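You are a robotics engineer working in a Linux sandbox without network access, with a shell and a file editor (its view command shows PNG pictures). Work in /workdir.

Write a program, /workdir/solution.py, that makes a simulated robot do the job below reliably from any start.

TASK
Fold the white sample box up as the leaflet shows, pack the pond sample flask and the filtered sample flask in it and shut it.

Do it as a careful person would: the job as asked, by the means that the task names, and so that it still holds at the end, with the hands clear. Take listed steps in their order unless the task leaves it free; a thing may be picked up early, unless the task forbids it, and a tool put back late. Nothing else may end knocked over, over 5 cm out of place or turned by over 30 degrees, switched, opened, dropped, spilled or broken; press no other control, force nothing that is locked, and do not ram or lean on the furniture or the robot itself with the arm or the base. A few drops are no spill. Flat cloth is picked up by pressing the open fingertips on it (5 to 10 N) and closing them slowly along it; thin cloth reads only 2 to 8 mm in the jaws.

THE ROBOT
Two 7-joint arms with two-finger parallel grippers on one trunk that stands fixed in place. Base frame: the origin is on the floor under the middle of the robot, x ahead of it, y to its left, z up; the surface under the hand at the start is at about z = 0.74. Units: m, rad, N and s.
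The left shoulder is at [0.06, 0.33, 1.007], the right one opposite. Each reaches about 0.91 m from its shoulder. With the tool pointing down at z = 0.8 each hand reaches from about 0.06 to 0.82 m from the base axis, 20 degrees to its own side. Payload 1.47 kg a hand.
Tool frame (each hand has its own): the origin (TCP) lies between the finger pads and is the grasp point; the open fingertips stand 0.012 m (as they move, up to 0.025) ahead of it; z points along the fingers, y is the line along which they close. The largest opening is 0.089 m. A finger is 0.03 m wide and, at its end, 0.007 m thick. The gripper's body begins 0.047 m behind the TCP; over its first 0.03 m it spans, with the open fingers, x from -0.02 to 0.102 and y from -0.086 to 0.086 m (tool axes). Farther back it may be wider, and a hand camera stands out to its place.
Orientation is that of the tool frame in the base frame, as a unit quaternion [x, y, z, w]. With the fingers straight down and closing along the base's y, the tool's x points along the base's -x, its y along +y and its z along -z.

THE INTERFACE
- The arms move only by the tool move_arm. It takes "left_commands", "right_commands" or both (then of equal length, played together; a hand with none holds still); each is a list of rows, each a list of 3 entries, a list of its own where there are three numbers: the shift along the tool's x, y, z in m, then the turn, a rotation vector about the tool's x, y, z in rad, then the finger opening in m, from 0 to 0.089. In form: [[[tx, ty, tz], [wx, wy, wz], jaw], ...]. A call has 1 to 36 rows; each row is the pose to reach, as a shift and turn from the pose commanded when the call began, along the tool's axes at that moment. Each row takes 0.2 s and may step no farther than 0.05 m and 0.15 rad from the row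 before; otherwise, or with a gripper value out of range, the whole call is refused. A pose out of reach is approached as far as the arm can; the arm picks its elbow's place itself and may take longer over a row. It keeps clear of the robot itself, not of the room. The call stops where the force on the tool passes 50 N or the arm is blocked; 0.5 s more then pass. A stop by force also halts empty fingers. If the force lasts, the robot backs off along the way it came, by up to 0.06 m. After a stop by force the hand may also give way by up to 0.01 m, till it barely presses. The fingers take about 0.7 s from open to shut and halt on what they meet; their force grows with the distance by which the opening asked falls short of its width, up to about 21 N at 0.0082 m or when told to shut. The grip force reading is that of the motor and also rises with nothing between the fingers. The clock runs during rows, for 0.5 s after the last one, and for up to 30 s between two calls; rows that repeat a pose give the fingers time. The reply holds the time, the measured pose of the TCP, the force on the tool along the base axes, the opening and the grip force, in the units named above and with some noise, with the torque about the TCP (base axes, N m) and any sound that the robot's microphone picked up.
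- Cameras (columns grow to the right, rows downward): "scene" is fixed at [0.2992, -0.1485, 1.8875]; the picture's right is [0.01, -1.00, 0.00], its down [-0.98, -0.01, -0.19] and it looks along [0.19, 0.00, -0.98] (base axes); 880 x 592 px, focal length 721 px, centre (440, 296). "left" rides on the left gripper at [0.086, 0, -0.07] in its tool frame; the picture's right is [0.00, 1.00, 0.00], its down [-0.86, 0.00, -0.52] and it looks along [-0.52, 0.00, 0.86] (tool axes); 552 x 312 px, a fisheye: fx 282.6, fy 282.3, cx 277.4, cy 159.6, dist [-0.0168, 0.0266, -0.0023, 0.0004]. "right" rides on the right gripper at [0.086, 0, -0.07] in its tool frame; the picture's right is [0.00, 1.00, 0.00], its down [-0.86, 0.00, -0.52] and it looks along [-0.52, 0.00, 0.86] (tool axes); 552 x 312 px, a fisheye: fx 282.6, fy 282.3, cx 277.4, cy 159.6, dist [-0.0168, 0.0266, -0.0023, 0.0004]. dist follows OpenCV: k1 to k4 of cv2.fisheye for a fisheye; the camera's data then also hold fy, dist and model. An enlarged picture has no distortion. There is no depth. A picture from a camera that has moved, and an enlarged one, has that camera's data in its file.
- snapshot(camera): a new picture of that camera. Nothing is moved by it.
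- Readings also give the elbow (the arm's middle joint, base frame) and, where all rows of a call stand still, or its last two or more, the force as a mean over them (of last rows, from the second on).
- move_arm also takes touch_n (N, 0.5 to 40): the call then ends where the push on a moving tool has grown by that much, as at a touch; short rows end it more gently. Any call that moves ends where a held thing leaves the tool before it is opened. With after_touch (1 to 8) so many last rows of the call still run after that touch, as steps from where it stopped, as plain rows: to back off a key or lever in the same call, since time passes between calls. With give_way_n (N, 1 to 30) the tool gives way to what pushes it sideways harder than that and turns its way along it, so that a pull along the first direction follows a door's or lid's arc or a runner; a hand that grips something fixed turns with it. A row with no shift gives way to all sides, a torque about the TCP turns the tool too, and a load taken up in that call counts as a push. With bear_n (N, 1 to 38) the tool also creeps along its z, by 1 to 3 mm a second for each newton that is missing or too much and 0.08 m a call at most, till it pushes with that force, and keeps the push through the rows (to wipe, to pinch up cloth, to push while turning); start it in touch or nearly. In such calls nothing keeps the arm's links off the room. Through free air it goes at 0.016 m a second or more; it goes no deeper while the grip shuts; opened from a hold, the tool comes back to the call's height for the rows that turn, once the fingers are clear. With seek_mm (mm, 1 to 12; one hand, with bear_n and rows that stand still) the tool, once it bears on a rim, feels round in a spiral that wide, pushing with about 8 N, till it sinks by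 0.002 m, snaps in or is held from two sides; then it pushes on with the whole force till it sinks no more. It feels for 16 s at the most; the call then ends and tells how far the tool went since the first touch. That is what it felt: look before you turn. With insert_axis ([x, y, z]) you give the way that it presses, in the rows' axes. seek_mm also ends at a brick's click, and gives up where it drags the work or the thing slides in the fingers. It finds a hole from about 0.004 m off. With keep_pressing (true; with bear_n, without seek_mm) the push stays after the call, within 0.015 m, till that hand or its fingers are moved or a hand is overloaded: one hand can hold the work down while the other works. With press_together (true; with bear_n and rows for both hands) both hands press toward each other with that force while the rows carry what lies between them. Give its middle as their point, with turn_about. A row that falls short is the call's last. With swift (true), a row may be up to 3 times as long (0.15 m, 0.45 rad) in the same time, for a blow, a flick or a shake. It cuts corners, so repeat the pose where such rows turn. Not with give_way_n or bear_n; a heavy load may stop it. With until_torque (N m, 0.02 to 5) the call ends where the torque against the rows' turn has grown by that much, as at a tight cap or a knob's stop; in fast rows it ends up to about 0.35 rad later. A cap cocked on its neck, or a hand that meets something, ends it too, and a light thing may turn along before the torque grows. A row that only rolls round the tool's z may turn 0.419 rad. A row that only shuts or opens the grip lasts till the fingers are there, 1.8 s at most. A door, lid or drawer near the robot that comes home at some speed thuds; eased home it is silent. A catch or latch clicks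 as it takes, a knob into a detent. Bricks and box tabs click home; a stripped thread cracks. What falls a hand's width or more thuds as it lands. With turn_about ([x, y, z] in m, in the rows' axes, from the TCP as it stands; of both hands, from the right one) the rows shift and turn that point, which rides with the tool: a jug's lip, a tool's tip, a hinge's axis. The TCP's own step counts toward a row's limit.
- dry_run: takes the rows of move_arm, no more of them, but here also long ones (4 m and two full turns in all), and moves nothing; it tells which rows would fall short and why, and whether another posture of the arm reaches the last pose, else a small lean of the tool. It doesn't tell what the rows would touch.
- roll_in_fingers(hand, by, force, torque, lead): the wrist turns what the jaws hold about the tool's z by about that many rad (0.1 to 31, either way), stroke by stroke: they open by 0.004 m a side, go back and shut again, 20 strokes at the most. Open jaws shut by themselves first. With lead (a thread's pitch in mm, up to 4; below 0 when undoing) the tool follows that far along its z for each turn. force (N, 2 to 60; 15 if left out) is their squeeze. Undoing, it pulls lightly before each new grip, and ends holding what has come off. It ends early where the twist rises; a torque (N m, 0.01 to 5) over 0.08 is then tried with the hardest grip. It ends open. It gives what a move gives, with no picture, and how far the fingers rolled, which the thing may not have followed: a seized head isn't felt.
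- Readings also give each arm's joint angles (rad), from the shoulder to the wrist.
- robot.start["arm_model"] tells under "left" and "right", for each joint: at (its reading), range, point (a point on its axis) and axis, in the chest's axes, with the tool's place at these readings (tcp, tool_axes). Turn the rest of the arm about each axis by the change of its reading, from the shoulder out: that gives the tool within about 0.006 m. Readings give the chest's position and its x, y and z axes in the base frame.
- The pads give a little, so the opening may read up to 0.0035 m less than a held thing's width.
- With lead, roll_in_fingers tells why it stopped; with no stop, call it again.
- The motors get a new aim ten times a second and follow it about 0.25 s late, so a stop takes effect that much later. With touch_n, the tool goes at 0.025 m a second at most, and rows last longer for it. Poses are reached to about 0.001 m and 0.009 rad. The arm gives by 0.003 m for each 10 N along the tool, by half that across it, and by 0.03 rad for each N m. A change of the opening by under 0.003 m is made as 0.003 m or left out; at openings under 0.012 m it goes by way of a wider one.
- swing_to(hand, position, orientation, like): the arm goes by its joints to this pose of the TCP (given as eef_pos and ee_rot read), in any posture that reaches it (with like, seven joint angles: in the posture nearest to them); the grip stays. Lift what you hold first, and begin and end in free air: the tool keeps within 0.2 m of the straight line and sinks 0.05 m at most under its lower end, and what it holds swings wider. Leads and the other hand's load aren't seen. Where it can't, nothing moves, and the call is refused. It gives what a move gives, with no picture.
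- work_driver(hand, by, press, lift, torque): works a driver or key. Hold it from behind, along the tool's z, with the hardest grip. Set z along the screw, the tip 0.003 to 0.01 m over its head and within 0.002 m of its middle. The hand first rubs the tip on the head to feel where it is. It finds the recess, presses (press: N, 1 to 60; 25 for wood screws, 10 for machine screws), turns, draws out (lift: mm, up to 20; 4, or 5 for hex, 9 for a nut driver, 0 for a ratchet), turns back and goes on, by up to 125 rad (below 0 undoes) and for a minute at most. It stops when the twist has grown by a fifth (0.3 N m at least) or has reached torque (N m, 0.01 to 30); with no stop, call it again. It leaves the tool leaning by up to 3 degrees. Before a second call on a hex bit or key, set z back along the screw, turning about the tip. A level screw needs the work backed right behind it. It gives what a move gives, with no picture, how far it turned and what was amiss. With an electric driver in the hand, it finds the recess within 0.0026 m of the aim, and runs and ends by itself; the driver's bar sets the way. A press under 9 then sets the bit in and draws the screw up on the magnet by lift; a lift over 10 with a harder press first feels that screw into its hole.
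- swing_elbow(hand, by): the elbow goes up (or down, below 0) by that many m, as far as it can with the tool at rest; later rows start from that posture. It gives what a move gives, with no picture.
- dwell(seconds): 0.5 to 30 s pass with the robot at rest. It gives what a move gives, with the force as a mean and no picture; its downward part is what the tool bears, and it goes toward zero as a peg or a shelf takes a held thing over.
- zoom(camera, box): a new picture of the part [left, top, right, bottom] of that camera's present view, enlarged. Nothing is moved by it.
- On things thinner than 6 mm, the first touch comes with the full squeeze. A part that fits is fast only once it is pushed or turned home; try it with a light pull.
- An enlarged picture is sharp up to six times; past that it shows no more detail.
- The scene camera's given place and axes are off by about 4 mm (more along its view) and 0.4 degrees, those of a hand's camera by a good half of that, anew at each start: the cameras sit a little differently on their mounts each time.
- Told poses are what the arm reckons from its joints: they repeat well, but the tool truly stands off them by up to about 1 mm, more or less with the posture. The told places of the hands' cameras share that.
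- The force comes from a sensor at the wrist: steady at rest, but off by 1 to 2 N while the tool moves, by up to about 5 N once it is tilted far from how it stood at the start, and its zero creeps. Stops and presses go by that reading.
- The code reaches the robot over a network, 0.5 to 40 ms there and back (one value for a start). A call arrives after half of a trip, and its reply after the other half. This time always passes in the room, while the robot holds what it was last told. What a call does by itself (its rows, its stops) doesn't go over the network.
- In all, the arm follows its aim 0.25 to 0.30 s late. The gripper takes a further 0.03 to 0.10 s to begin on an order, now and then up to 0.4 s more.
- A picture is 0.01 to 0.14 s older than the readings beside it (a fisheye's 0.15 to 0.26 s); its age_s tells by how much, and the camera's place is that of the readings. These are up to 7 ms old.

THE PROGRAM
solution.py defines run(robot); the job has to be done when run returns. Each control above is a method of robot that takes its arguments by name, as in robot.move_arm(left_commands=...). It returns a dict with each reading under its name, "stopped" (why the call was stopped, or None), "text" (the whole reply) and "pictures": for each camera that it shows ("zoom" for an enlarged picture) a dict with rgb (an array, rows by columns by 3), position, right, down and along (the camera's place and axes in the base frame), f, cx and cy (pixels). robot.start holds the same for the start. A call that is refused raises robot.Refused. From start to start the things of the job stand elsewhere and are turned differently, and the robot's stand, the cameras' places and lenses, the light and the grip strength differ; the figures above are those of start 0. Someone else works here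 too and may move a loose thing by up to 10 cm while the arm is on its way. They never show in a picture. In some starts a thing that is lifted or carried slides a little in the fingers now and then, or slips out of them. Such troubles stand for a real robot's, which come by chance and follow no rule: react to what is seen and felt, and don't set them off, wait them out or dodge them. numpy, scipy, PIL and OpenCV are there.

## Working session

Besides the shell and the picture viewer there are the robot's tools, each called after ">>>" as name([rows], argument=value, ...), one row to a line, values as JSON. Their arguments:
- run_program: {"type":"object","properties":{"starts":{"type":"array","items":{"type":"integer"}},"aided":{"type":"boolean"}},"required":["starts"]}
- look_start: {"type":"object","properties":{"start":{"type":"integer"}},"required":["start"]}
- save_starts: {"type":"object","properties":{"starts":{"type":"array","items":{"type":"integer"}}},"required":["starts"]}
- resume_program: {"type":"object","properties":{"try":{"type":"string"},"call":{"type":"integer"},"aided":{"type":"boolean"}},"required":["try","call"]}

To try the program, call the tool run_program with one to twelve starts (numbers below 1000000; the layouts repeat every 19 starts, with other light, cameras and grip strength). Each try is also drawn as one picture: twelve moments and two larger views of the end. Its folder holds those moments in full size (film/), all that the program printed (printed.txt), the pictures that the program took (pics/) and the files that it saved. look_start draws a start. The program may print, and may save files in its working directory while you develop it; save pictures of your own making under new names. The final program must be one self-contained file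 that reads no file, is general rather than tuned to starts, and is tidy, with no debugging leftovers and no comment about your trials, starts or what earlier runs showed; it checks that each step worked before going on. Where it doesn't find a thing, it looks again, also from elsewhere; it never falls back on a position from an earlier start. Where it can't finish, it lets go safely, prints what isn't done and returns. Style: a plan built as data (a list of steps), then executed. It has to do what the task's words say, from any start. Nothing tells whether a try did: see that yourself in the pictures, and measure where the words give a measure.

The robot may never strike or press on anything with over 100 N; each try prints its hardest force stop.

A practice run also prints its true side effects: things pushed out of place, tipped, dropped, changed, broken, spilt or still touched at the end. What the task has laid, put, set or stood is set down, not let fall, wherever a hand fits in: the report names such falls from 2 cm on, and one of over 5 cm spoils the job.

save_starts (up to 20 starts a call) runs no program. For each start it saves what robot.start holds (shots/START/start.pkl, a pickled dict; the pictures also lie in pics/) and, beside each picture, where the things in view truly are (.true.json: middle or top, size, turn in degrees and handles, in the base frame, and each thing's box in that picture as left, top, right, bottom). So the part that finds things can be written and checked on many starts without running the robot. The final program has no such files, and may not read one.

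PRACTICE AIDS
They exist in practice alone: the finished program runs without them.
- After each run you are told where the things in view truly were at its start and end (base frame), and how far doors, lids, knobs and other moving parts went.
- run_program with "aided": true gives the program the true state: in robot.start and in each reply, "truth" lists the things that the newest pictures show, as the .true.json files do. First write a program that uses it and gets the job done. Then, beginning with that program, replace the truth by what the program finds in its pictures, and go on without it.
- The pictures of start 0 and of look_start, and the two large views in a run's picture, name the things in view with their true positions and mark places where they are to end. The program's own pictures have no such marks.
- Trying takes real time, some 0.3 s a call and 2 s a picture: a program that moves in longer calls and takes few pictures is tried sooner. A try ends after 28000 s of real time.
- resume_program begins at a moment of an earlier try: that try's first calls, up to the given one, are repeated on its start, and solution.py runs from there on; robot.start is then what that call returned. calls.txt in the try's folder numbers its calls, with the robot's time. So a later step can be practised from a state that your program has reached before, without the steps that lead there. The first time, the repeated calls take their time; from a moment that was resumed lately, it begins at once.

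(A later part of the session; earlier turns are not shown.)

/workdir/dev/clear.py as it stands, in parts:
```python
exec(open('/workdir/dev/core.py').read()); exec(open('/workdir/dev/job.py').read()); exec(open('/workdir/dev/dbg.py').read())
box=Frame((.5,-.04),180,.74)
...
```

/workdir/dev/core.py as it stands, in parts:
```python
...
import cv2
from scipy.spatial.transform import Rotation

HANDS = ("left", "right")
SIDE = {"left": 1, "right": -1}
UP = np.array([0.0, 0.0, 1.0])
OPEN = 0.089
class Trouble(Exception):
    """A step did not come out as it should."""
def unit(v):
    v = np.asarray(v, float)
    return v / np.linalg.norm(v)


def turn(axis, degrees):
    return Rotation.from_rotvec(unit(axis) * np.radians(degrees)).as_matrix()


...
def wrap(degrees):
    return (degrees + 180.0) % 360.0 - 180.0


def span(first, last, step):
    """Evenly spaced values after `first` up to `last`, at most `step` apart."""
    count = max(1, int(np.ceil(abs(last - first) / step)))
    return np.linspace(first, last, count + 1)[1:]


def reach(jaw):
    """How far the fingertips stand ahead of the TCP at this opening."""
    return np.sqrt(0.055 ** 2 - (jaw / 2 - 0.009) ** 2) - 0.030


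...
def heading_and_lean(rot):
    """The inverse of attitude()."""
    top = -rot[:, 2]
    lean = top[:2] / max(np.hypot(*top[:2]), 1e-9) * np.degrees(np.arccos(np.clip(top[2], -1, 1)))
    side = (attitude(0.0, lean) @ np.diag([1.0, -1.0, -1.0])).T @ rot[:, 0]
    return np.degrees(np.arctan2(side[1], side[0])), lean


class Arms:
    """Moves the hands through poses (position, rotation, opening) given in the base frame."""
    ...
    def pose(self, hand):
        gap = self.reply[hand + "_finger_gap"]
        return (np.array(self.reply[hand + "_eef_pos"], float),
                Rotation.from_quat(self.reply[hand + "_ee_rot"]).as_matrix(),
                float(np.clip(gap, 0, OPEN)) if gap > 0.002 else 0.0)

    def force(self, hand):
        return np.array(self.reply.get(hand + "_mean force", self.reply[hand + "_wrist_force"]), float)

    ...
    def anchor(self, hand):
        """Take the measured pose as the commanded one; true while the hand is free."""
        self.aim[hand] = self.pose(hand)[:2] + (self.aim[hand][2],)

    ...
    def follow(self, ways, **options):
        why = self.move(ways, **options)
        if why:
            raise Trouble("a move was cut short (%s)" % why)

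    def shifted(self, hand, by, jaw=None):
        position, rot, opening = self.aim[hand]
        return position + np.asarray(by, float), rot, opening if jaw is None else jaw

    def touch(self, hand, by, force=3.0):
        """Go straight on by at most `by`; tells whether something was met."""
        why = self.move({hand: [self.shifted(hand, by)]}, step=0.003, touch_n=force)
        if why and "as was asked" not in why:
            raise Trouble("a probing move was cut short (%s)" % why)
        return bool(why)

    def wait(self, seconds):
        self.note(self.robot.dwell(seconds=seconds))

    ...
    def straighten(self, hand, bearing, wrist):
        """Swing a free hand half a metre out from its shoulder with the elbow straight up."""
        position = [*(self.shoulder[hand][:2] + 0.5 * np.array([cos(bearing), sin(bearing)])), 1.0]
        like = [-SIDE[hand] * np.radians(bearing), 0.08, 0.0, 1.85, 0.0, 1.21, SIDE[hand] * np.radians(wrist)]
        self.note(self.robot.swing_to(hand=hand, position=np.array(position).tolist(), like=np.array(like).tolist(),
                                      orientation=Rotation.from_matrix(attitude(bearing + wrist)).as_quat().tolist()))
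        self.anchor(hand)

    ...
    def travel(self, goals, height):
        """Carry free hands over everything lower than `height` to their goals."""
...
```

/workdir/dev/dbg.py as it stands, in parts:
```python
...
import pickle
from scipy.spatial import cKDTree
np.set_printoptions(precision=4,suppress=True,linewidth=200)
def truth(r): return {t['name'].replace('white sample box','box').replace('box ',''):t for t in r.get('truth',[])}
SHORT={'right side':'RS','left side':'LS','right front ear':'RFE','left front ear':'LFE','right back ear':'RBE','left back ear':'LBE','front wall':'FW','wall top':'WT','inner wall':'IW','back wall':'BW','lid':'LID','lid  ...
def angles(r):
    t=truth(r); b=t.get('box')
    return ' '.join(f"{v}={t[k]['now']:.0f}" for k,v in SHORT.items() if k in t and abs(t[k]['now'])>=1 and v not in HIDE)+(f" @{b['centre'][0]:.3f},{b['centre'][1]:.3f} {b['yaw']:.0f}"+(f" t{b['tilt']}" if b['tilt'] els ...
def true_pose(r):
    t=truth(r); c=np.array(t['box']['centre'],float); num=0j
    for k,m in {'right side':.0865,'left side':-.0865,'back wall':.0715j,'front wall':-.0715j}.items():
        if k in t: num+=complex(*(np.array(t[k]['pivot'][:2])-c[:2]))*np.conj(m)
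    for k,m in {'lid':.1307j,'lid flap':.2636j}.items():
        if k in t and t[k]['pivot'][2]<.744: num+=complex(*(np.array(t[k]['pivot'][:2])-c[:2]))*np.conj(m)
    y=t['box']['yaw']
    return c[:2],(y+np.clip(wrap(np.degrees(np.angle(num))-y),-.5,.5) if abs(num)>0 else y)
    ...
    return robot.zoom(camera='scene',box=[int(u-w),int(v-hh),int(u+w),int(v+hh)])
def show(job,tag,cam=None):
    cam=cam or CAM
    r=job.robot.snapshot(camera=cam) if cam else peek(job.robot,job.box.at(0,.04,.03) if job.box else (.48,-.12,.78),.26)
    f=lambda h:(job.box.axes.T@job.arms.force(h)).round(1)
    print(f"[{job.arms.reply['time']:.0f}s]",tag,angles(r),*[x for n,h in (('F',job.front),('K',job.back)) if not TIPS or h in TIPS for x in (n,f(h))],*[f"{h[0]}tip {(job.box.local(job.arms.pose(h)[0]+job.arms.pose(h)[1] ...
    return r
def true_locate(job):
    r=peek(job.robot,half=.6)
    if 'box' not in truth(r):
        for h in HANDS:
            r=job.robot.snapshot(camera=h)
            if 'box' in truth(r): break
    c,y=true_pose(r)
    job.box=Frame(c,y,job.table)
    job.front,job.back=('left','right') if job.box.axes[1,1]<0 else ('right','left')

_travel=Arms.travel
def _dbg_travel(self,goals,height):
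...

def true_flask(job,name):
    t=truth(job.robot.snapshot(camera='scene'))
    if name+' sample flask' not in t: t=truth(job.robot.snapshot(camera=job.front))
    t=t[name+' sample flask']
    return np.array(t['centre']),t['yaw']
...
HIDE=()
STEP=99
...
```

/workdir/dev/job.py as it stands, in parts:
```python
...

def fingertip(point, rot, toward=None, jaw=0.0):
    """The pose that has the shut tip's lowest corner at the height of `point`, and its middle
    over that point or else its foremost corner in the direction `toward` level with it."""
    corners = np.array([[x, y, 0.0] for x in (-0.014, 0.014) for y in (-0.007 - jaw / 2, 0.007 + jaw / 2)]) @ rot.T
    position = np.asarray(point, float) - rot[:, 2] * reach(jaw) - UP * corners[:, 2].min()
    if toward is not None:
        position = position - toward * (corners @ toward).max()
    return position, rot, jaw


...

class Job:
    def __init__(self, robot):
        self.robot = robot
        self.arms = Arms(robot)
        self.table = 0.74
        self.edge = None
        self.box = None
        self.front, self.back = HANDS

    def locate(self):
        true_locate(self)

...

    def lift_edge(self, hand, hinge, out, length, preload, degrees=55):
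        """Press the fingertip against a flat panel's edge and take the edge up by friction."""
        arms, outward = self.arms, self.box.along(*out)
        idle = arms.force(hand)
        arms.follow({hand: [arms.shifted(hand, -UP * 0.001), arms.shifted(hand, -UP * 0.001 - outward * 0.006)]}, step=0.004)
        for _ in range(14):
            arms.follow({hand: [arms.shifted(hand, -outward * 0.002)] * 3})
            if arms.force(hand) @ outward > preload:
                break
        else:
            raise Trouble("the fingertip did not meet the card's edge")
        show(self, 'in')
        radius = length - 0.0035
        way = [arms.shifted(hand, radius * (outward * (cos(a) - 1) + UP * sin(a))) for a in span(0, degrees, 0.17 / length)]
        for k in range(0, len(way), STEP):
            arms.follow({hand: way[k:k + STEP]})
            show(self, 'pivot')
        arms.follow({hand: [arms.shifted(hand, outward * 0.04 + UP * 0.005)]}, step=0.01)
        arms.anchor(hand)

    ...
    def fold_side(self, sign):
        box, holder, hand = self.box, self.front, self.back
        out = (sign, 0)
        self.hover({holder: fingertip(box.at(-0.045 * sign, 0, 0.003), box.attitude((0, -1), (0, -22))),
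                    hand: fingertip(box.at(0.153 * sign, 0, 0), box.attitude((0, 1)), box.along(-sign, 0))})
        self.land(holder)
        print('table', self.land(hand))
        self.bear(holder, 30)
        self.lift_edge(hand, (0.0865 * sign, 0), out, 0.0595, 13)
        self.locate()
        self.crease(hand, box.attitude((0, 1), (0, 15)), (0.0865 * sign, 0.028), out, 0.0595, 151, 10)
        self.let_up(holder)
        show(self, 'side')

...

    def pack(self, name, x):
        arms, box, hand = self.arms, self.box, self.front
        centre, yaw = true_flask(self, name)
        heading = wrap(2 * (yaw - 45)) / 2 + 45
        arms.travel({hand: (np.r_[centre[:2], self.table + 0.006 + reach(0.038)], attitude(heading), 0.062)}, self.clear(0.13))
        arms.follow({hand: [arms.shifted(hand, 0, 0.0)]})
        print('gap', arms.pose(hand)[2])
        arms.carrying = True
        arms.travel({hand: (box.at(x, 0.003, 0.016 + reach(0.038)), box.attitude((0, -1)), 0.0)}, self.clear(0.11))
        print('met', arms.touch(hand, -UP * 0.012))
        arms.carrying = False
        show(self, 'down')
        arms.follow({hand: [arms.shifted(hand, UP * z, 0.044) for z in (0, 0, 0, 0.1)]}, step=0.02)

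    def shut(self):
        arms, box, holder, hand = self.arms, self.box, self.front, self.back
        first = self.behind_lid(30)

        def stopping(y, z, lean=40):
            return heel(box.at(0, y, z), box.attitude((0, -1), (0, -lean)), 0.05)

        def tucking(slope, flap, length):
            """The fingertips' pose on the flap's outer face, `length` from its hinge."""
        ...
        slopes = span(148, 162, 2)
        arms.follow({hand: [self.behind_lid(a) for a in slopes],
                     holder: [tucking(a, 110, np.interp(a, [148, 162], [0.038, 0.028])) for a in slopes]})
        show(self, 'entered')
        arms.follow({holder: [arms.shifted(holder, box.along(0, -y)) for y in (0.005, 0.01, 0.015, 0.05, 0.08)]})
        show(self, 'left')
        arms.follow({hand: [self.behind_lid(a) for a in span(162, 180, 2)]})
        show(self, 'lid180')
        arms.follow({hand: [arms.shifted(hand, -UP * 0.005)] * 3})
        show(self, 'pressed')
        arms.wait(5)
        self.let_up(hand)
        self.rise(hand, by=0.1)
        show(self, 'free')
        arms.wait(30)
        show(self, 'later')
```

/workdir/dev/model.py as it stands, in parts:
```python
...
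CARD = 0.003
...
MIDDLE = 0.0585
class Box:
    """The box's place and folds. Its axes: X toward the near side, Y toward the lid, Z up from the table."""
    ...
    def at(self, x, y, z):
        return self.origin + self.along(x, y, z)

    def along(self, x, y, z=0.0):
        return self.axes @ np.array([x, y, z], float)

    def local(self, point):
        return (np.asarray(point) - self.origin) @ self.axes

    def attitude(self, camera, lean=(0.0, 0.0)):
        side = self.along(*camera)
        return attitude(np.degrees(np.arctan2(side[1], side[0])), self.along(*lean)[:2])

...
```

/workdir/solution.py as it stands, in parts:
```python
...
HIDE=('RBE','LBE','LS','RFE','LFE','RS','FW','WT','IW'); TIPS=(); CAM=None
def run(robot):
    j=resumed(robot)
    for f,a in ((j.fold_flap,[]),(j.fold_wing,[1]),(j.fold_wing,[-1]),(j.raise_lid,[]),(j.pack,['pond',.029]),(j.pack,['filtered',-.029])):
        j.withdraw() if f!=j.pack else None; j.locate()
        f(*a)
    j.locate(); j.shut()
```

View /tmp/m.png

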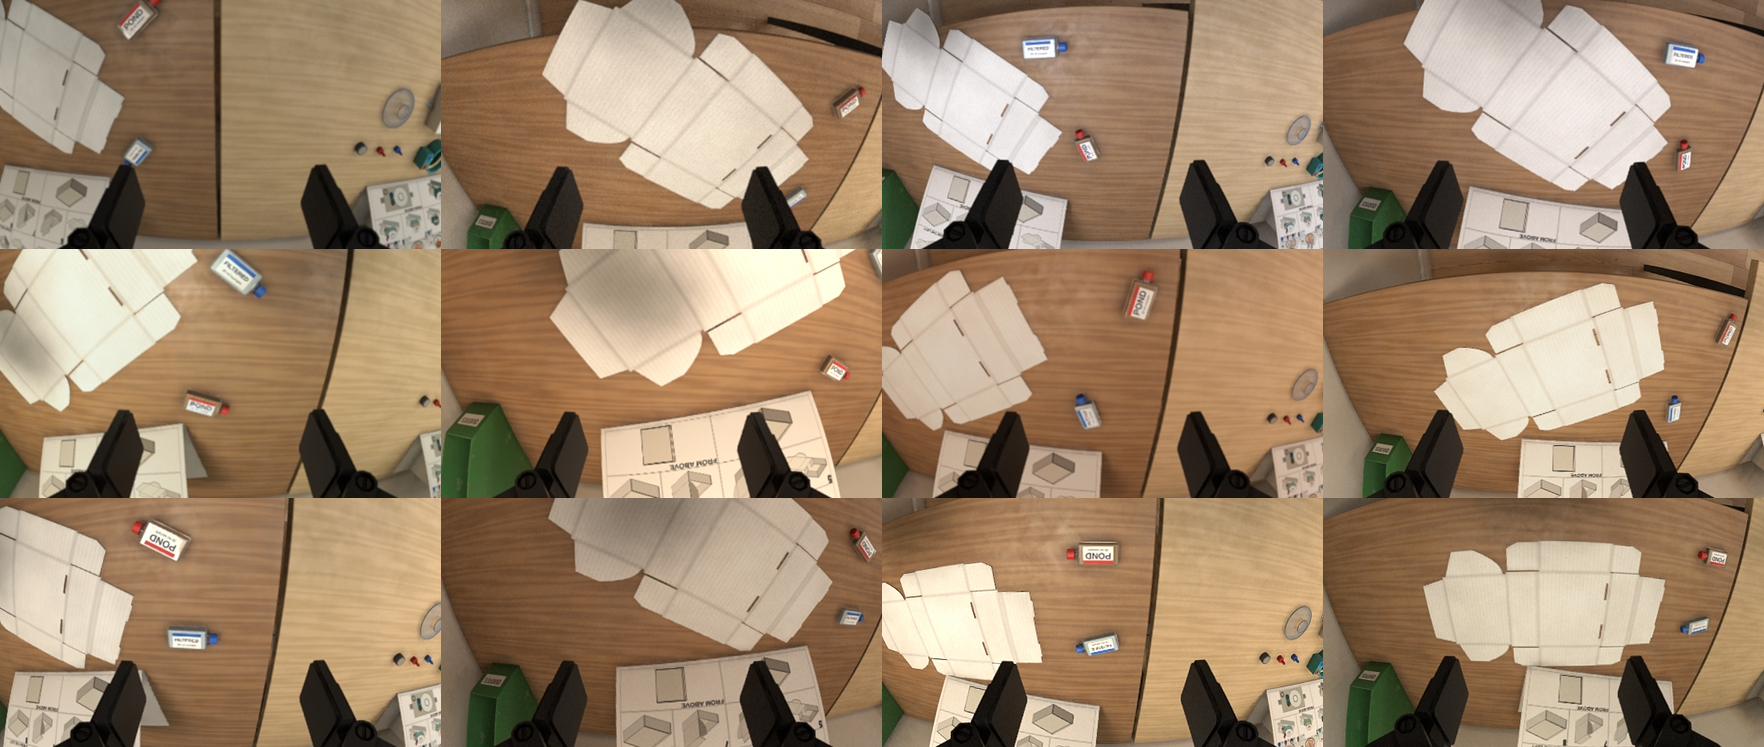

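```bash
cd /workdir && python3 - <<'E'
src=open('old/job.py').read()
i=src.index('def fingertip'); j=src.index('class Job'); k=src.index('    def lift_edge')
head=src[i:j]; tail=src[k:]
new='''

'''+head+'''def blank_at(middle, yaw):
    """The flat blank with the middle of its length at this point."""
    return Box(middle - turn(UP, yaw) @ [0, MIDDLE, 0], yaw)


class Job:
    front, back = HANDS

    def __init__(self, robot):
        self.robot = robot
        self.arms = Arms(robot)
        self.eyes = Eyes(robot)
        self.table = 0.74
        self.edge = None
        self.box = None
        self.flasks = {}

    def clear(self, height=0.17):
        return self.table + height

    def rise(self, *hands, by=0.03):
        self.arms.follow({h: [self.arms.shifted(h, UP * by)] for h in hands}, step=0.015)
        for h in hands:
            self.arms.anchor(h)

    def withdraw(self, heading=90, height=0.19):
        """Both hands up and apart, each over its own end of the box with its camera on it."""
        arms, corners = self.arms, self.box.corners()
        low, high = corners.min(0), corners.max(0)
        apart, level = max(0.14, (high[1] - low[1]) / 2 - 0.06), max(self.clear(height), high[2] + 0.08)
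        spots = {h: np.r_[(low + high)[:2] / 2 + [0, SIDE[h] * apart], level] for h in HANDS}
        arms.follow({h: [arms.shifted(h, UP * max(0, level - 0.04 - arms.aim[h][0][2])), (spots[h],) + arms.aim[h][1:]] for h in HANDS})
        arms.travel({h: (spots[h], attitude(SIDE[h] * heading), OPEN) for h in HANDS}, level)

    def survey(self):
        for hand in HANDS:
            self.arms.straighten(hand, 0, 90 * SIDE[hand])
        self.find_blank()
        views = []
        for heading, height in ((90, 0.25), (0, 0.2), (-45, 0.14), (30, 0.1), (90, 0.12)):
            self.withdraw(heading, height)
            views += self.pictures()
        self.calibrate(views)

    def pictures(self, *hands):
        self.arms.wait(0.5)
        return [self.eyes.take(h) for h in hands or HANDS]

    def hover(self, poses, height=0.17):
        self.arms.travel({h: (p[0] + UP * 0.008,) + p[1:] for h, p in poses.items()}, self.clear(height))
        self.glance("hover")

    def land(self, hand):
        """Bring a hovering fingertip down; tells whether it met the card or the table."""
        if self.arms.touch(hand, -UP * 0.014):
            return True
        self.arms.follow({hand: [self.arms.shifted(hand, UP * 0.005)]})
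        return False

    def bear(self, hand, force):
        self.arms.follow({hand: [self.arms.aim[hand]] * 10}, bear_n=force, keep_pressing=True,
                         insert_axis=(self.arms.aim[hand][1].T @ -UP).tolist())

    def let_up(self, hand):
        self.arms.anchor(hand)
        self.rise(hand)

    def feel_edge(self):
        """Find the table's near edge with a fingertip, where the blank keeps farthest from it."""
        arms, corners = self.arms, self.box.corners()
        y = max(np.arange(-0.1, -0.45, -0.02), key=lambda y: corners[abs(corners[:, 1] - y) < 0.1, 0].min(initial=0.45))
        arms.travel({self.back: fingertip([0.235, y, self.table + 0.015], attitude(-90))}, self.clear())
        if not arms.touch(self.back, -UP * 0.028) and not arms.touch(self.back, [0.25, 0, 0]):
            raise Trouble("the table's edge was not felt")
        self.edge = arms.pose(self.back)[0][0] + 0.009
        arms.follow({self.back: [arms.shifted(self.back, [-0.005, 0, z]) for z in (0, 0.05)]})

    def bench(self):
        """Where the blank is folded: near side just over the table's edge, as far right as the left hand works well."""
        x = self.edge + 0.115
        return Box([x, max(-0.22, 0.33 - np.sqrt(0.66 ** 2 - (x - 0.06) ** 2)), self.table], 180)

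    def route(self):
        """The blank's poses on its way to the bench; a long turn is made where there is room for it."""
        turning = (180 - self.box.yaw + 135) % 360 - 135
        start, end = self.box.at(0, MIDDLE, 0), self.bench().at(0, MIDDLE, 0)
        stops = [np.r_[start, self.box.yaw], np.r_[end, self.box.yaw + turning]]
        if abs(turning) > 70:
            stops[1:1] = [np.r_[max(0.45, self.edge + 0.08), end[1:], stop[3]] for stop in stops]
        route = [self.box]
        for a, b in zip(stops, stops[1:]):
            length = np.linalg.norm((b - a) * [1, 1, 0, 0.003])
            route += [blank_at((a + t * (b - a))[:3], (a + t * (b - a))[3]) for t in span(0, 1, 0.008 / max(length, 0.008))]
        return route

    def square_up(self):
        """Clamp the flat blank between two fingertips in opposite nooks of its outline and slide it along its route."""
        arms, route, choices = self.arms, self.route(), []
        for s in (1, -1):
            pair = [(np.array([0.0915 * s, -0.1455, 0]), np.array([-0.7 * s, 0.7, 0])),
                    (np.array([-0.12 * s, 0.1433, 0]), np.array([0.9 * s, -0.45, 0]))]
            pair.sort(key=lambda nook: -self.box.at(*nook[0])[1])
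            abreast = [b.along(*(pair[0][0] - pair[1][0]))[1] > 0.19 for b in route] + [False]
            choices.append((abreast.index(False), -max(self.box.at(*nook)[0] for nook, _ in pair), s, dict(zip(HANDS, pair))))
        count, _, _, nooks = max(choices)
        route = route[:count]
        halfway = route[count // 2]
        camera = {h: np.sign(halfway.along(0, 1) @ (halfway.at(*nooks[h][0]) - arms.shoulder[h] - [0, 0.1 * SIDE[h], 0])) for h in HANDS}

        def grip(box, hand, depth):
            return fingertip(box.at(*(nooks[hand][0] + nooks[hand][1] * depth)), box.attitude((0, camera[hand])))

        self.hover({h: grip(self.box, h, -0.013) for h in HANDS})
        for h in HANDS:
            self.land(h)
        sink = {h: UP * (arms.pose(h)[0] - grip(self.box, h, 0)[0])[2] - UP * 0.001 for h in HANDS}

        def slide(stages, step):
            poses = {h: [grip(box, h, depth) for box, depth in stages] for h in HANDS}
            arms.follow({h: [(p + sink[h], r, j) for p, r, j in poses[h]] for h in HANDS}, step=step)

        slide([(route[0], -0.013), (route[0], 0.003)], 0.003)
        slide([(b, 0.003) for b in route], 0.01)
        self.box = route[-1]
        arms.follow({h: [(grip(self.box, h, -0.005)[0] + sink[h] + UP * z,) + arms.aim[h][1:] for z in (0.001, 0.03)] for h in HANDS}, step=0.008)

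    def room(self, points):
        """How far these places (x, y) are from all that the blank and the hands will sweep over."""
        swept = [box.corners() for box in self.route()]
        swept.append([self.bench().at(x, y, 0) for x in np.linspace(-0.09, 0.105, 8) for y in (-0.235, -0.19, -0.14)])
        return cKDTree(np.vstack(swept)[:, :2]).query(points)[0]

    def carry(self, name, place, direction, height):
        """Take a flask by its width and set it down at `place`, its length along `direction`."""
        arms, hand = self.arms, self.front
        centre, yaw = self.approach(name)
        heading = wrap(2 * (yaw - 45)) / 2 + 45
        home = arms.shoulder[hand][:2] - centre[:2]
        rot = attitude(heading, unit(home) * np.interp(np.linalg.norm(home), [0.68, 0.8], [0, 20]))
        grasp = fingertip(np.r_[centre[:2], self.table + 0.005], rot, jaw=0.038)[0]
        arms.travel({hand: (grasp + UP * 0.035, rot, 0.07)}, self.clear(0.13))
        self.pictures(hand)
        arms.follow({hand: [(grasp, rot, 0.07)]}, step=0.015)
        arms.follow({hand: [(grasp, rot, 0.0)]})
        print('gap', arms.pose(hand)[2])
        if not 0.012 < arms.pose(hand)[2] < 0.045:
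            raise Trouble("the fingers did not close on the %s" % name)
        swivel = turn(UP, wrap(2 * (direction - 45)) / 2 + 45 - heading)
        goal = place + swivel @ (grasp - np.r_[centre[:2], self.table])
        arms.carrying = True
        arms.travel({hand: (goal + UP * 0.015, swivel @ rot, 0.0)}, grasp[2] + height)
        print('met', arms.touch(hand, -UP * 0.02))
        arms.carrying = False
        arms.follow({hand: [arms.shifted(hand, UP * z, arms.pose(hand)[2] + 0.008) for z in (0, 0, 0, 0.1)]}, step=0.02)
        self.flasks[name] = place, direction

    def park(self, name):
        """Lay a flask that is in the way on the nearest bare spot of the table that is not."""
        spots = np.array([[x, y, self.table] for x in np.arange(self.edge + 0.07, 0.74, 0.01) for y in np.arange(-0.05, 0.4, 0.01)])
        fit = (self.room(spots[:, :2]) > 0.07) & (np.linalg.norm((spots - self.arms.shoulder[self.front])[:, :2], axis=1) < 0.68)
        for other, (centre, _) in self.flasks.items():
            fit &= (other == name) | (np.linalg.norm((spots - centre)[:, :2], axis=1) > 0.1)
        spots = spots[fit & self.bare(spots, name)]
        if not len(spots):
            raise Trouble("there is no bare spot for the %s" % name)
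        self.carry(name, spots[np.linalg.norm(spots - self.flasks[name][0], axis=1).argmin()], 0, 0.028)

'''+tail
new=new.replace("self.locate()","self.glance('mid')")
a=new.index('    def pack('); b=new.index('    def shut(')
new=new[:a]+'''    def pack(self, name, x):
        self.carry(name, self.box.at(x, 0.003, CARD), self.box.yaw + 90, 0.085)

'''+new[b:]
new=new.replace("""        arms.follow({hand: [arms.shifted(hand, -UP * 0.005)] * 3})
        show(self, 'pressed')
        arms.wait(5)""","""        arms.follow({hand: [arms.shifted(hand, -UP * 0.001)] * 3})
        arms.wait(5)""").replace("""        self.rise(hand, by=0.1)
        show(self, 'free')
        arms.wait(30)
        show(self, 'later')
""","")
open('dev/job.py','w').write(new)
c=open('dev/core.py').read()
c=c.replace("from scipy.spatial.transform import Rotation","from scipy.spatial import cKDTree\nfrom scipy.spatial.transform import Rotation")
open('dev/core.py','w').write(c)
d=open('old/dbg.py').read()
a=d.index('def true_locate'); b=d.index('_travel=Arms.travel')
d=d[:a]+d[b:]
a=d.index('def true_flask'); b=d.index('HIDE=()')
d=d[:a]+d[b:]
d=d.replace("def show(job,tag,cam=None):\n","def show(job,tag,cam=None):\n    if not VERBOSE: return\n")
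d+='''VERBOSE=False
NAMES={k.replace('right','near').replace('left','far').replace('lid flap','flap').replace('lid wing','wing'):k for k in SHORT}
'''
open('dev/dbg.py','w').write(d)
open('dev/stub.py','w').write('''
# ---------------------------------------------------------------- truth in place of vision
LOG=[]
class Eyes:
    def __init__(s,robot): s.robot=robot; s.truth={}; s.tag=''
    def take(s,hand):
        r=s.robot.snapshot(camera=hand); s.truth.update(truth(r)); pic=dict(r['pictures'][hand],hand=hand,tag=s.tag,truth=r['truth'],time=r.get('time'))
        LOG.append(pic); return pic
def from_truth(job,extra=False):
    e=job.eyes
    if extra or 'box' not in e.truth: e.truth.update(truth(job.robot.snapshot(camera='scene')))
    r={'truth':list(e.truth.values())}
    folds=dict(job.box.folds) if job.box else None
    if 'box' in e.truth:
        c,y=true_pose(r); job.box=Box([*c,job.table],y,folds)
    for n,k in NAMES.items():
        if k in e.truth: job.box.folds[n]=e.truth[k]['now']
    for n in ('pond','filtered'):
        t=e.truth.get(n+' sample flask')
        if t: job.flasks[n+' flask']=np.array(t['centre']),t['yaw']
    return r
def _glance(job,tag,say=False):
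    job.eyes.truth={}; job.eyes.tag=tag; job.pictures(); old=job.box; r=from_truth(job,tag=='survey')
    LOG[-1]['box']=LOG[-2]['box']=(job.box.origin,job.box.yaw,dict(job.box.folds))
    if old and np.linalg.norm(old.origin-job.box.origin)>.012: print('   MOVED',old.origin,job.box.origin)
    if say: print(f"[{job.arms.reply['time']:.0f}s]",tag,angles(r))
    if tag=='hover': job.box=old
Job.glance=_glance
def _look(job,tag='look'): job.withdraw(); _glance(job,tag,True)
Job.look=_look
def _find(job): _glance(job,'survey',True); job.eyes.tag='calib'
Job.find_blank=_find
Job.calibrate=lambda job,views: None
def _approach(job,name):
    c=job.flasks[name][0]; home=(job.arms.shoulder['left']-c)[:2]
    job.arms.travel({'left':(np.r_[c[:2]+unit(home)*max(0,np.linalg.norm(home)-.62),job.clear(.17)],attitude(60),OPEN)},job.clear(.17))
    job.eyes.tag='flask'; job.pictures('left'); t=job.eyes.truth[name.replace(' flask',' sample flask')]
    if np.linalg.norm((t['centre']-c)[:2])>.01: print('   FLASK MOVED',c,t['centre'])
    job.eyes.tag='over flask'
    return np.array(t['centre']),t['yaw']
Job.approach=_approach
Job.bare=lambda job,spots,name:(spots[:,1]<max(.11,max(c[1] for c,_ in job.flasks.values())+.02))&(spots[:,0]<job.edge+.36)
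''')
open('dev/t5.py','w').write('''
def run(robot):
    global HIDE
    j=Job(robot)
    try:
        j.survey(); j.look(); j.feel_edge(); print('edge',j.edge,j.bench().origin); j.look()
        for n in sorted(j.flasks,key=lambda n:j.room(j.flasks[n][0][:2])):
            if j.room(j.flasks[n][0][:2])<.06: j.park(n); print('parked',n,j.flasks[n]); j.look()
        for _ in range(4):
            if np.linalg.norm(j.box.origin-j.bench().origin)<.012 and abs(wrap(j.box.yaw-180))<4: break
            j.square_up(); j.look('square')
        for f,a in ((j.fold_side,[-1]),(j.fold_side,[1]),(j.fold_ears,[-1]),(j.fold_ears,[1]),(j.fold_front,[]),(j.fold_flap,[]),(j.fold_wing,[1]),(j.fold_wing,[-1]),(j.raise_lid,[]),(j.pack,['pond flask',.029]),(j.pack,['filtered flask',-.029]),(j.shut,[])):
            f(*a)
            if f==j.fold_front: j.box.origin+=j.box.along(.015,-.13); j.box.folds.update({'front wall':90,'wall top':90,'inner wall':90})
            if f==j.raise_lid: j.box.folds['back wall']=45
            if f==j.shut: j.box.folds.update({'back wall':90,'lid':90})
            j.look(f.__name__+str(a))
            if f==j.fold_front: HIDE=('RBE','LBE','LS','RFE','LFE','RS','FW','WT','IW')
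    except Trouble as e: print('TROUBLE',e)
    finally:
        pickle.dump(LOG,open('log.pkl','wb'))
''')
E
cat > mk.sh <<'E'
#!/bin/sh
# mk.sh parts...   (after core, model)
cd /workdir; cat dev/core.py dev/model.py $(for p in "$@"; do echo dev/$p.py; done) > solution.py; python3 -m py_compile solution.py
E
./mk.sh job dbg stub t5; grep -n "STEP\|show(" dev/job.py | wc -l
```

```text
27
```

>>> run_program(starts=[2,14,16], aided=true)

```text
start 2: the program ran to its end; ended at 52 s after 45 calls; force stops 0; side effects: none; picture: runs/041_start2/film.png
truly, at the start (base frame, m): white sample box middle [0.54, -0.271, 0.741], turned 5.0 degrees; pond sample flask middle [0.468, 0.127, 0.749], turned -26.0 degrees; white sample box inside top [0.539, -0.269, 0.743], turned 5.0 degrees; filtered sample flask middle [0.574, 0.115, 0.749], turned 139.0 degrees; white sample box left front ear middle [0.432, -0.378, 0.741], turned to -0.0 degrees (shut 90.0, open 0.0); white sample box left side middle [0.424, -0.28, 0.741], turned to -0.0 degrees (shut 90.0, open 0.0); white sample box front wall middle [0.548, -0.372, 0.741], turned to -0.0 degrees (shut 90.0, open 0.0); white sample box wall top middle [0.551, -0.404, 0.741], turned to -0.0 degrees (shut 90.0, open 0.0); white sample box inner wall middle [0.554, -0.437, 0.741], turned to -0.0 degrees (shut 90.0, open 0.0); white sample box lid flap middle [0.515, 0.017, 0.741], turned to -0.0 degrees (shut 90.0, open 0.0); white sample box left back ear middle [0.416, -0.183, 0.741], turned to 0.0 degrees (shut 90.0, open 0.0); white sample box back wall middle [0.531, -0.17, 0.741], turned to -0.0 degrees (shut 90.0, open 0.0); white sample box right front ear middle [0.663, -0.358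, 0.741], turned to -0.0 degrees (shut 90.0, open 0.0); white sample box right side middle [0.655, -0.261, 0.741], turned to -0.0 degrees (shut 90.0, open 0.0); white sample box left lid wing middle [0.419, -0.08, 0.741], turned to 0.0 degrees (shut 90.0, open 0.0); white sample box lid middle [0.523, -0.074, 0.741], turned to 0.0 degrees (shut 90.0, open 0.0)
truly, at the end (base frame, m): white sample box middle [0.54, -0.271, 0.741], turned 5.0 degrees; pond sample flask middle [0.468, 0.127, 0.749], turned -26.0 degrees; white sample box inside top [0.539, -0.269, 0.743], turned 5.0 degrees; filtered sample flask middle [0.574, 0.115, 0.749], turned 139.0 degrees; white sample box lid flap middle [0.515, 0.017, 0.741], turned to -0.0 degrees (shut 90.0, open 0.0); white sample box left side middle [0.424, -0.28, 0.741], turned to -0.0 degrees (shut 90.0, open 0.0); white sample box lid middle [0.523, -0.074, 0.741], turned to 0.0 degrees (shut 90.0, open 0.0); white sample box left front ear middle [0.432, -0.378, 0.741], turned to -0.0 degrees (shut 90.0, open 0.0); white sample box right lid wing middle [0.626, -0.062, 0.741], turned to 0.0 degrees (shut 90.0, open 0.0); white sample box left back ear middle [0.416, -0.183, 0.741], turned to 0.0 degrees (shut 90.0, open 0.0); white sample box left lid wing middle [0.419, -0.08, 0.741], turned to 0.0 degrees (shut 90.0, open 0.0); white sample box back wall middle [0.531, -0.17, 0.741], turned to -0.0 degrees (shut 90.0, open 0.0); white sample box right back ear middle [0.647, -0.164, 0.741], turned to 0.0 degrees (shut 90.0, open 0.0); white sample box front wall middle [0.548, -0.372, 0.741], turned to -0.0 degrees (shut 90.0, open 0.0); white sample box wall top middle [0.551, -0.404, 0.741], turned to -0.0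 degrees (shut 90.0, open 0.0); white sample box right side middle [0.655, -0.261, 0.741], turned to -0.0 degrees (shut 90.0, open 0.0)
truly, parts that move: white sample box left front ear turns from 90 (shut) to 0 (open) degrees: -0 at the start, -0 to -0 on the way, -0 at the end; white sample box left side turns from 90 (shut) to 0 (open) degrees: -0 at the start, -0 to -0 on the way, -0 at the end; white sample box front wall turns from 90 (shut) to 0 (open) degrees: -0 at the start, -0 to -0 on the way, -0 at the end; white sample box wall top turns from 90 (shut) to 0 (open) degrees: -0 at the start, -0 to -0 on the way, -0 at the end; white sample box inner wall turns from 90 (shut) to 0 (open) degrees: -0 at the start, -0 to -0 on the way, -0 at the end; white sample box lid flap turns from 90 (shut) to 0 (open) degrees: -0 at the start, -0 to -0 on the way, -0 at the end; white sample box left back ear turns from 90 (shut) to 0 (open) degrees: 0 at the start, 0 to 0 on the way, 0 at the end; white sample box back wall turns from 90 (shut) to 0 (open) degrees: -0 at the start, -0 to -0 on the way, -0 at the end
[12s] survey  @0.540,-0.271 5
[44s] look  @0.540,-0.271 5
   note: right hand out of reach, approached as far as the arm can = row 5 (row 5: the arm would meet the robot's body; short by 0.005 m and 0.0 rad)
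   stop: right hand out of reach, approached as far as the arm can [[0.829, -1.606, -1.497, 3.159, -1.496, 1.606, 2.421]]
TROUBLE a probing move was cut short (right hand out of reach, approached as far as the arm can)

start 14: the program ran to its end; ended at 77 s after 64 calls; force stops 0; side effects: none; picture: runs/041_start14/film.png
truly, at the start (base frame, m): white sample box middle [0.482, -0.246, 0.741], turned 153.0 degrees; pond sample flask middle [0.409, 0.017, 0.749], turned -120.0 degrees; white sample box inside top [0.481, -0.248, 0.743], turned 153.0 degrees; filtered sample flask middle [0.572, 0.055, 0.749], turned 87.0 degrees; white sample box back wall middle [0.436, -0.336, 0.741], turned to -0.0 degrees (shut 90.0, open 0.0); white sample box left back ear middle [0.541, -0.386, 0.741], turned to 0.0 degrees (shut 90.0, open 0.0); white sample box lid middle [0.393, -0.422, 0.741], turned to 0.0 degrees (shut 90.0, open 0.0); white sample box left lid wing middle [0.484, -0.472, 0.741], turned to 0.0 degrees (shut 90.0, open 0.0); white sample box left side middle [0.586, -0.299, 0.741], turned to -0.0 degrees (shut 90.0, open 0.0); white sample box right front ear middle [0.423, -0.106, 0.741], turned to -0.0 degrees (shut 90.0, open 0.0); white sample box right back ear middle [0.334, -0.281, 0.741], turned to 0.0 degrees (shut 90.0, open 0.0); white sample box right lid wing middle [0.298, -0.378, 0.741], turned to 0.0 degrees (shut 90.0, open 0.0); white sample box inner wall middle [0.557, -0.097, 0.741], turned to -0.0 degrees (shut 90.0, open 0.0); white sample box lid flap middle [0.351, -0.503, 0.741], turned to -0.0 degrees (shut 90.0, open 0.0); white sample box right side middle [0.378, -0.193, 0.741], turned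 to -0.0 degrees (shut 90.0, open 0.0); white sample box wall top middle [0.543, -0.126, 0.741], turned to -0.0 degrees (shut 90.0, open 0.0)
truly, at the end (base frame, m): white sample box middle [0.482, -0.246, 0.741], turned 153.0 degrees; pond sample flask middle [0.406, 0.079, 0.749], turned -171.0 degrees; white sample box inside top [0.481, -0.248, 0.743], turned 153.0 degrees; filtered sample flask middle [0.572, 0.055, 0.749], turned 87.0 degrees; white sample box left lid wing middle [0.484, -0.472, 0.741], turned to 0.0 degrees (shut 90.0, open 0.0); white sample box right front ear middle [0.423, -0.106, 0.741], turned to -0.0 degrees (shut 90.0, open 0.0); white sample box lid middle [0.393, -0.422, 0.741], turned to 0.0 degrees (shut 90.0, open 0.0); white sample box lid flap middle [0.351, -0.503, 0.741], turned to -0.0 degrees (shut 90.0, open 0.0); white sample box left back ear middle [0.541, -0.386, 0.741], turned to 0.0 degrees (shut 90.0, open 0.0); white sample box inner wall middle [0.557, -0.097, 0.741], turned to -0.0 degrees (shut 90.0, open 0.0); white sample box back wall middle [0.436, -0.336, 0.741], turned to -0.0 degrees (shut 90.0, open 0.0); white sample box wall top middle [0.543, -0.126, 0.741], turned to -0.0 degrees (shut 90.0, open 0.0); white sample box right lid wing middle [0.298, -0.378, 0.741], turned to 0.0 degrees (shut 90.0, open 0.0); white sample box front wall middle [0.528, -0.156, 0.741], turned to -0.0 degrees (shut 90.0, open 0.0); white sample box right side middle [0.378, -0.193, 0.741], turned to -0.0 degrees (shut 90.0, open 0.0); white sample box left side middle [0.586, -0.299, 0.741], turned to -0.0 degrees (shut 90.0, open 0.0)
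truly, parts that move: white sample box back wall turns from 90 (shut) to 0 (open) degrees: -0 at the start, -0 to -0 on the way, -0 at the end; white sample box left back ear turns from 90 (shut) to 0 (open) degrees: 0 at the start, 0 to 0 on the way, 0 at the end; white sample box lid turns from 90 (shut) to 0 (open) degrees: 0 at the start, 0 to 0 on the way, 0 at the end; white sample box left lid wing turns from 90 (shut) to 0 (open) degrees: 0 at the start, 0 to 0 on the way, 0 at the end; white sample box left side turns from 90 (shut) to 0 (open) degrees: -0 at the start, -0 to -0 on the way, -0 at the end; white sample box right front ear turns from 90 (shut) to 0 (open) degrees: -0 at the start, -0 to -0 on the way, -0 at the end; white sample box right back ear turns from 90 (shut) to 0 (open) degrees: 0 at the start, 0 to 0 on the way, 0 at the end; white sample box right lid wing turns from 90 (shut) to 0 (open) degrees: 0 at the start, 0 to 0 on the way, 0 at the end
[9s] survey  @0.482,-0.246 153
[43s] look  @0.482,-0.246 153
   !! hands 1 mm apart at 0/1
edge 0.2858 [ 0.4008 -0.22    0.74  ]
[63s] look  @0.482,-0.246 153
gap 0.038
   stop: stopped in row 10 (left hand): the held thing left the tool; the commanded pose is now the measured one [[0.25, 0.152, 0.351, 2.424, -0.101, 0.572, 0.682]]
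TROUBLE a move was cut short (stopped in row 10 (left hand): the held thing left the tool; the commanded pose is now the measured one)

start 16: the program ran to its end; ended at 508 s after 280 calls; force stops 0; side effects: sample box lid is still touched; picture: runs/041_start16/film.png
truly, at the start (base frame, m): white sample box middle [0.556, -0.119, 0.741], turned 180.0 degrees; pond sample flask middle [0.41, 0.19, 0.749], turned -91.0 degrees; white sample box inside top [0.556, -0.121, 0.743], turned 180.0 degrees; filtered sample flask middle [0.585, 0.193, 0.749], turned -75.0 degrees; white sample box right back ear middle [0.439, -0.217, 0.741], turned to 0.0 degrees (shut 90.0, open 0.0); white sample box right side middle [0.439, -0.119, 0.741], turned to -0.0 degrees (shut 90.0, open 0.0); white sample box inner wall middle [0.556, 0.047, 0.741], turned to -0.0 degrees (shut 90.0, open 0.0); white sample box back wall middle [0.555, -0.221, 0.741], turned to -0.0 degrees (shut 90.0, open 0.0); white sample box right lid wing middle [0.451, -0.32, 0.741], turned to 0.0 degrees (shut 90.0, open 0.0); white sample box right front ear middle [0.44, -0.022, 0.741], turned to -0.0 degrees (shut 90.0, open 0.0); white sample box wall top middle [0.556, 0.015, 0.741], turned to -0.0 degrees (shut 90.0, open 0.0); white sample box lid middle [0.555, -0.317, 0.741], turned to -0.0 degrees (shut 90.0, open 0.0); white sample box front wall middle [0.556, -0.018, 0.741], turned to -0.0 degrees (shut 90.0, open 0.0); white sample box left back ear middle [0.671, -0.217, 0.741], turned to 0.0 degrees (shut 90.0, open 0.0); white sample box left side middle [0.672, -0.12, 0.741], turned to -0.0 degrees (shut 90.0, open 0.0); white sample box lid flap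 middle [0.555, -0.408, 0.741], turned to -0.0 degrees (shut 90.0, open 0.0)
truly, at the end (base frame, m): white sample box middle [0.402, -0.11, 0.742], turned -180.0 degrees; pond sample flask middle [0.41, 0.19, 0.749], turned -91.0 degrees; filtered sample flask middle [0.585, 0.193, 0.749], turned -75.0 degrees; white sample box lid middle [0.402, -0.308, 0.741], turned to 0.1 degrees (shut 90.0, open 0.0); white sample box left lid wing middle [0.506, -0.311, 0.742], turned to 0.3 degrees (shut 90.0, open 0.0); white sample box right lid wing middle [0.3, -0.311, 0.751], turned to 25.8 degrees (shut 90.0, open 0.0); white sample box back wall middle [0.402, -0.212, 0.741], turned to -0.1 degrees (shut 90.0, open 0.0); white sample box lid flap middle [0.402, -0.385, 0.764], turned to 63.7 degrees (shut 90.0, open 0.0); white sample box left back ear middle [0.518, -0.208, 0.742], turned to 0.1 degrees (shut 90.0, open 0.0); white sample box right back ear middle [0.344, -0.18, 0.772], turned to 87.1 degrees (shut 90.0, open 0.0); white sample box left side middle [0.518, -0.11, 0.742], turned to 0.1 degrees (shut 90.0, open 0.0); white sample box right side middle [0.315, -0.11, 0.771], turned to 89.0 degrees (shut 90.0, open 0.0); white sample box inner wall middle [0.402, -0.046, 0.772], turned to 92.9 degrees (shut 90.0, open 0.0); white sample box wall top middle [0.402, -0.042, 0.801], turned to 86.4 degrees (shut 90.0, open 0.0); white sample box front wall middle [0.402, -0.039, 0.771], turned to 89.5 degrees (shut 90.0, open 0.0); white sample box left front ear middle [0.518, -0.013, 0.742], turned to 1.1 degrees (shut 90.0, open 0.0)
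truly, parts that move: white sample box right back ear turns from 90 (shut) to 0 (open) degrees: 0 at the start, -21.3 to 147.5 on the way, 87.1 at the end; white sample box right side turns from 90 (shut) to 0 (open) degrees: -0 at the start, -0.2 to 144 on the way, 89 at the end; white sample box inner wall turns from 90 (shut) to 0 (open) degrees: -0 at the start, -0 to 124.7 on the way, 92.9 at the end; white sample box back wall turns from 90 (shut) to 0 (open) degrees: -0 at the start, -1.3 to 0.2 on the way, -0.1 at the end; white sample box right lid wing turns from 90 (shut) to 0 (open) degrees: 0 at the start, -0.1 to 57.8 on the way, 25.8 at the end; white sample box right front ear turns from 90 (shut) to 0 (open) degrees: -0 at the start, -21.3 to 145.9 on the way, 89.6 at the end; white sample box wall top turns from 90 (shut) to 0 (open) degrees: -0 at the start, -0.4 to 87.9 on the way, 86.4 at the end; white sample box lid turns from 90 (shut) to 0 (open) degrees: -0 at the start, -0.3 to 0.4 on the way, 0.1 at the end
[12s] survey  @0.556,-0.119 180
[46s] look  @0.556,-0.119 180
edge 0.2857 [ 0.4007 -0.22    0.74  ]
[65s] look  @0.556,-0.119 180
[97s] square  @0.400,-0.220 180
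table True
   !! hands 14 mm apart at 17/18
   !! hands 15 mm apart at 0/12
[150s] fold_side[-1]  @0.401,-0.223 180
table False
   !! hands 14 mm apart at 17/18
   !! hands 15 mm apart at 0/12
[209s] fold_side[1] RS=85 RFE=-9 RBE=-9 @0.404,-0.225 180
[274s] fold_ears[-1] RS=82 RFE=86 RBE=-9 @0.404,-0.225 180
[341s] fold_ears[1] RS=84 RFE=86 RBE=87 @0.405,-0.226 -180
   !! hands 19 mm apart at 19/20
   !! hands 19 mm apart at 0/1
   !! hands 18 mm apart at 0/10
   !! hands 17 mm apart at 0/12
   note: heard = click, click
   !! hands 19 mm apart at 0/1
[423s] fold_front[] RS=89 RFE=90 LFE=1 RBE=87 FW=90 WT=86 IW=93 @0.392,-0.103 -180
   !! hands 12 mm apart at 9/14
   !! hands 19 mm apart at 0/3
   !! hands 13 mm apart at 16/17
[475s] fold_flap[] FL=64 @0.392,-0.105 -180
   note: right hand out of reach, approached as far as the arm can = row 2 (row 2: joint 4 at its end (1 is at the shoulder); short by 0.005 m and 0.122 rad)
   stop: right hand out of reach, approached as far as the arm can [[0.733, -1.857, -1.367, 3.157, -1.367, 1.752, 2.306]]
TROUBLE a move was cut short (right hand out of reach, approached as far as the arm can)
```

```bash
cd /workdir && ls runs/041_start16 | head; sed -n 72,104p runs/041_start16/calls.txt | cut -c1-260; python3 - <<'E'
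import pickle
L=pickle.load(open('/workdir/runs/041_start16/log.pkl','rb'))
for i,p in enumerate(L):
    if i<34 and 'box' in p and p['hand']=='left': print(i,p['tag'],p['time'],p['box'][0].round(4),round(p['box'][1],1),{k:v for k,v in p['box'][2].items() if abs(v)>.5})
E
```

```text
calls.txt
film
film.png
log.pkl
pics
printed.txt
solution.py
72 102.6 s dwell
73 102.7 s snapshot
74 102.7 s snapshot
75 104.2 s move_arm
76 105.7 s move_arm
77 108.2 s move_arm
78 109.4 s move_arm
79 110.6 s move_arm
80 111.7 s move_arm
81 112.9 s move_arm
82 114.1 s move_arm
83 115.2 s move_arm
84 119.8 s move_arm
85 121.4 s move_arm
86 122.4 s dwell
87 122.5 s snapshot
88 122.5 s snapshot
89 124.3 s move_arm
90 128.7 s move_arm
91 139.2 s dwell
92 142.2 s move_arm
93 143.4 s move_arm
94 146.5 s move_arm
95 148.1 s move_arm
96 148.8 s move_arm
97 149.9 s dwell
98 149.9 s snapshot
99 149.9 s snapshot
100 153.3 s move_arm
101 155.1 s move_arm
102 156.1 s dwell
103 156.2 s snapshot
104 156.2 s snapshot
0 survey None [ 0.556 -0.119  0.74 ] 179.8 {}
12 look None [ 0.556 -0.119  0.74 ] 179.8 {}
14 look None [ 0.556 -0.119  0.74 ] 179.8 {}
16 hover None [ 0.556 -0.119  0.74 ] 179.8 {}
18 square None [ 0.4  -0.22  0.74] 180.0 {}
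20 hover None [ 0.4  -0.22  0.74] 179.9 {}
22 mid None [ 0.402 -0.224  0.74 ] 179.8 {}
24 fold_side[-1] None [ 0.401 -0.223  0.74 ] 180.0 {}
26 hover None [ 0.401 -0.223  0.74 ] 180.0 {}
28 mid None [ 0.408 -0.228  0.74 ] 179.6 {'near side': 24.6}
30 fold_side[1] None [ 0.404 -0.225  0.74 ] 180.0 {'near side': 85.2, 'near front ear': -9.0, 'near back ear': -8.9}
32 hover None [ 0.404 -0.225  0.74 ] 180.0 {'near side': 85.2, 'near front ear': -9.0, 'near back ear': -8.9}
```

```bash
cd /workdir && cat >> dev/stub.py <<'E'
def resumed(robot,edge=.386):
    j=Job(robot); j.edge=edge
    for c in ('scene',)+HANDS: j.eyes.truth.update(truth(robot.snapshot(camera=c)))
    from_truth(j); return j
def state(job,tag,*hands):
    a=job.arms
    print(f"[{a.reply['time']:.0f}s]",tag,*[f"{h[0]} F{(job.box.axes.T@a.force(h)).round(1)} tip{(job.box.local(a.pose(h)[0]+a.pose(h)[1][:,2]*reach(a.pose(h)[2]))*1000).round(1)} err{(job.box.axes.T@(a.pose(h)[0]-a.aim[h][0])*1000).round(1)} lean{heading_and_lean(a.pose(h)[1])[1].round(1)}" for h in hands])
E
cat > dev/t6.py <<'E'
def run(robot):
    j=resumed(robot,.2857); arms=j.arms
    f=Arms.follow
    def g(s,ways,**k):
        f(s,ways,**k); state(j,'',*ways)
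    Arms.follow=g
    state(j,'start','right'); j.land('left'); j.land('right'); state(j,'landed','right'); j.bear('left',30)
    global STEP; STEP=5
    j.lift_edge('right',(-.0865,0),(-1,0),.0595,13)
    j.glance('x',True)
E
./mk.sh job dbg stub t6
```

```text
(no output)
```

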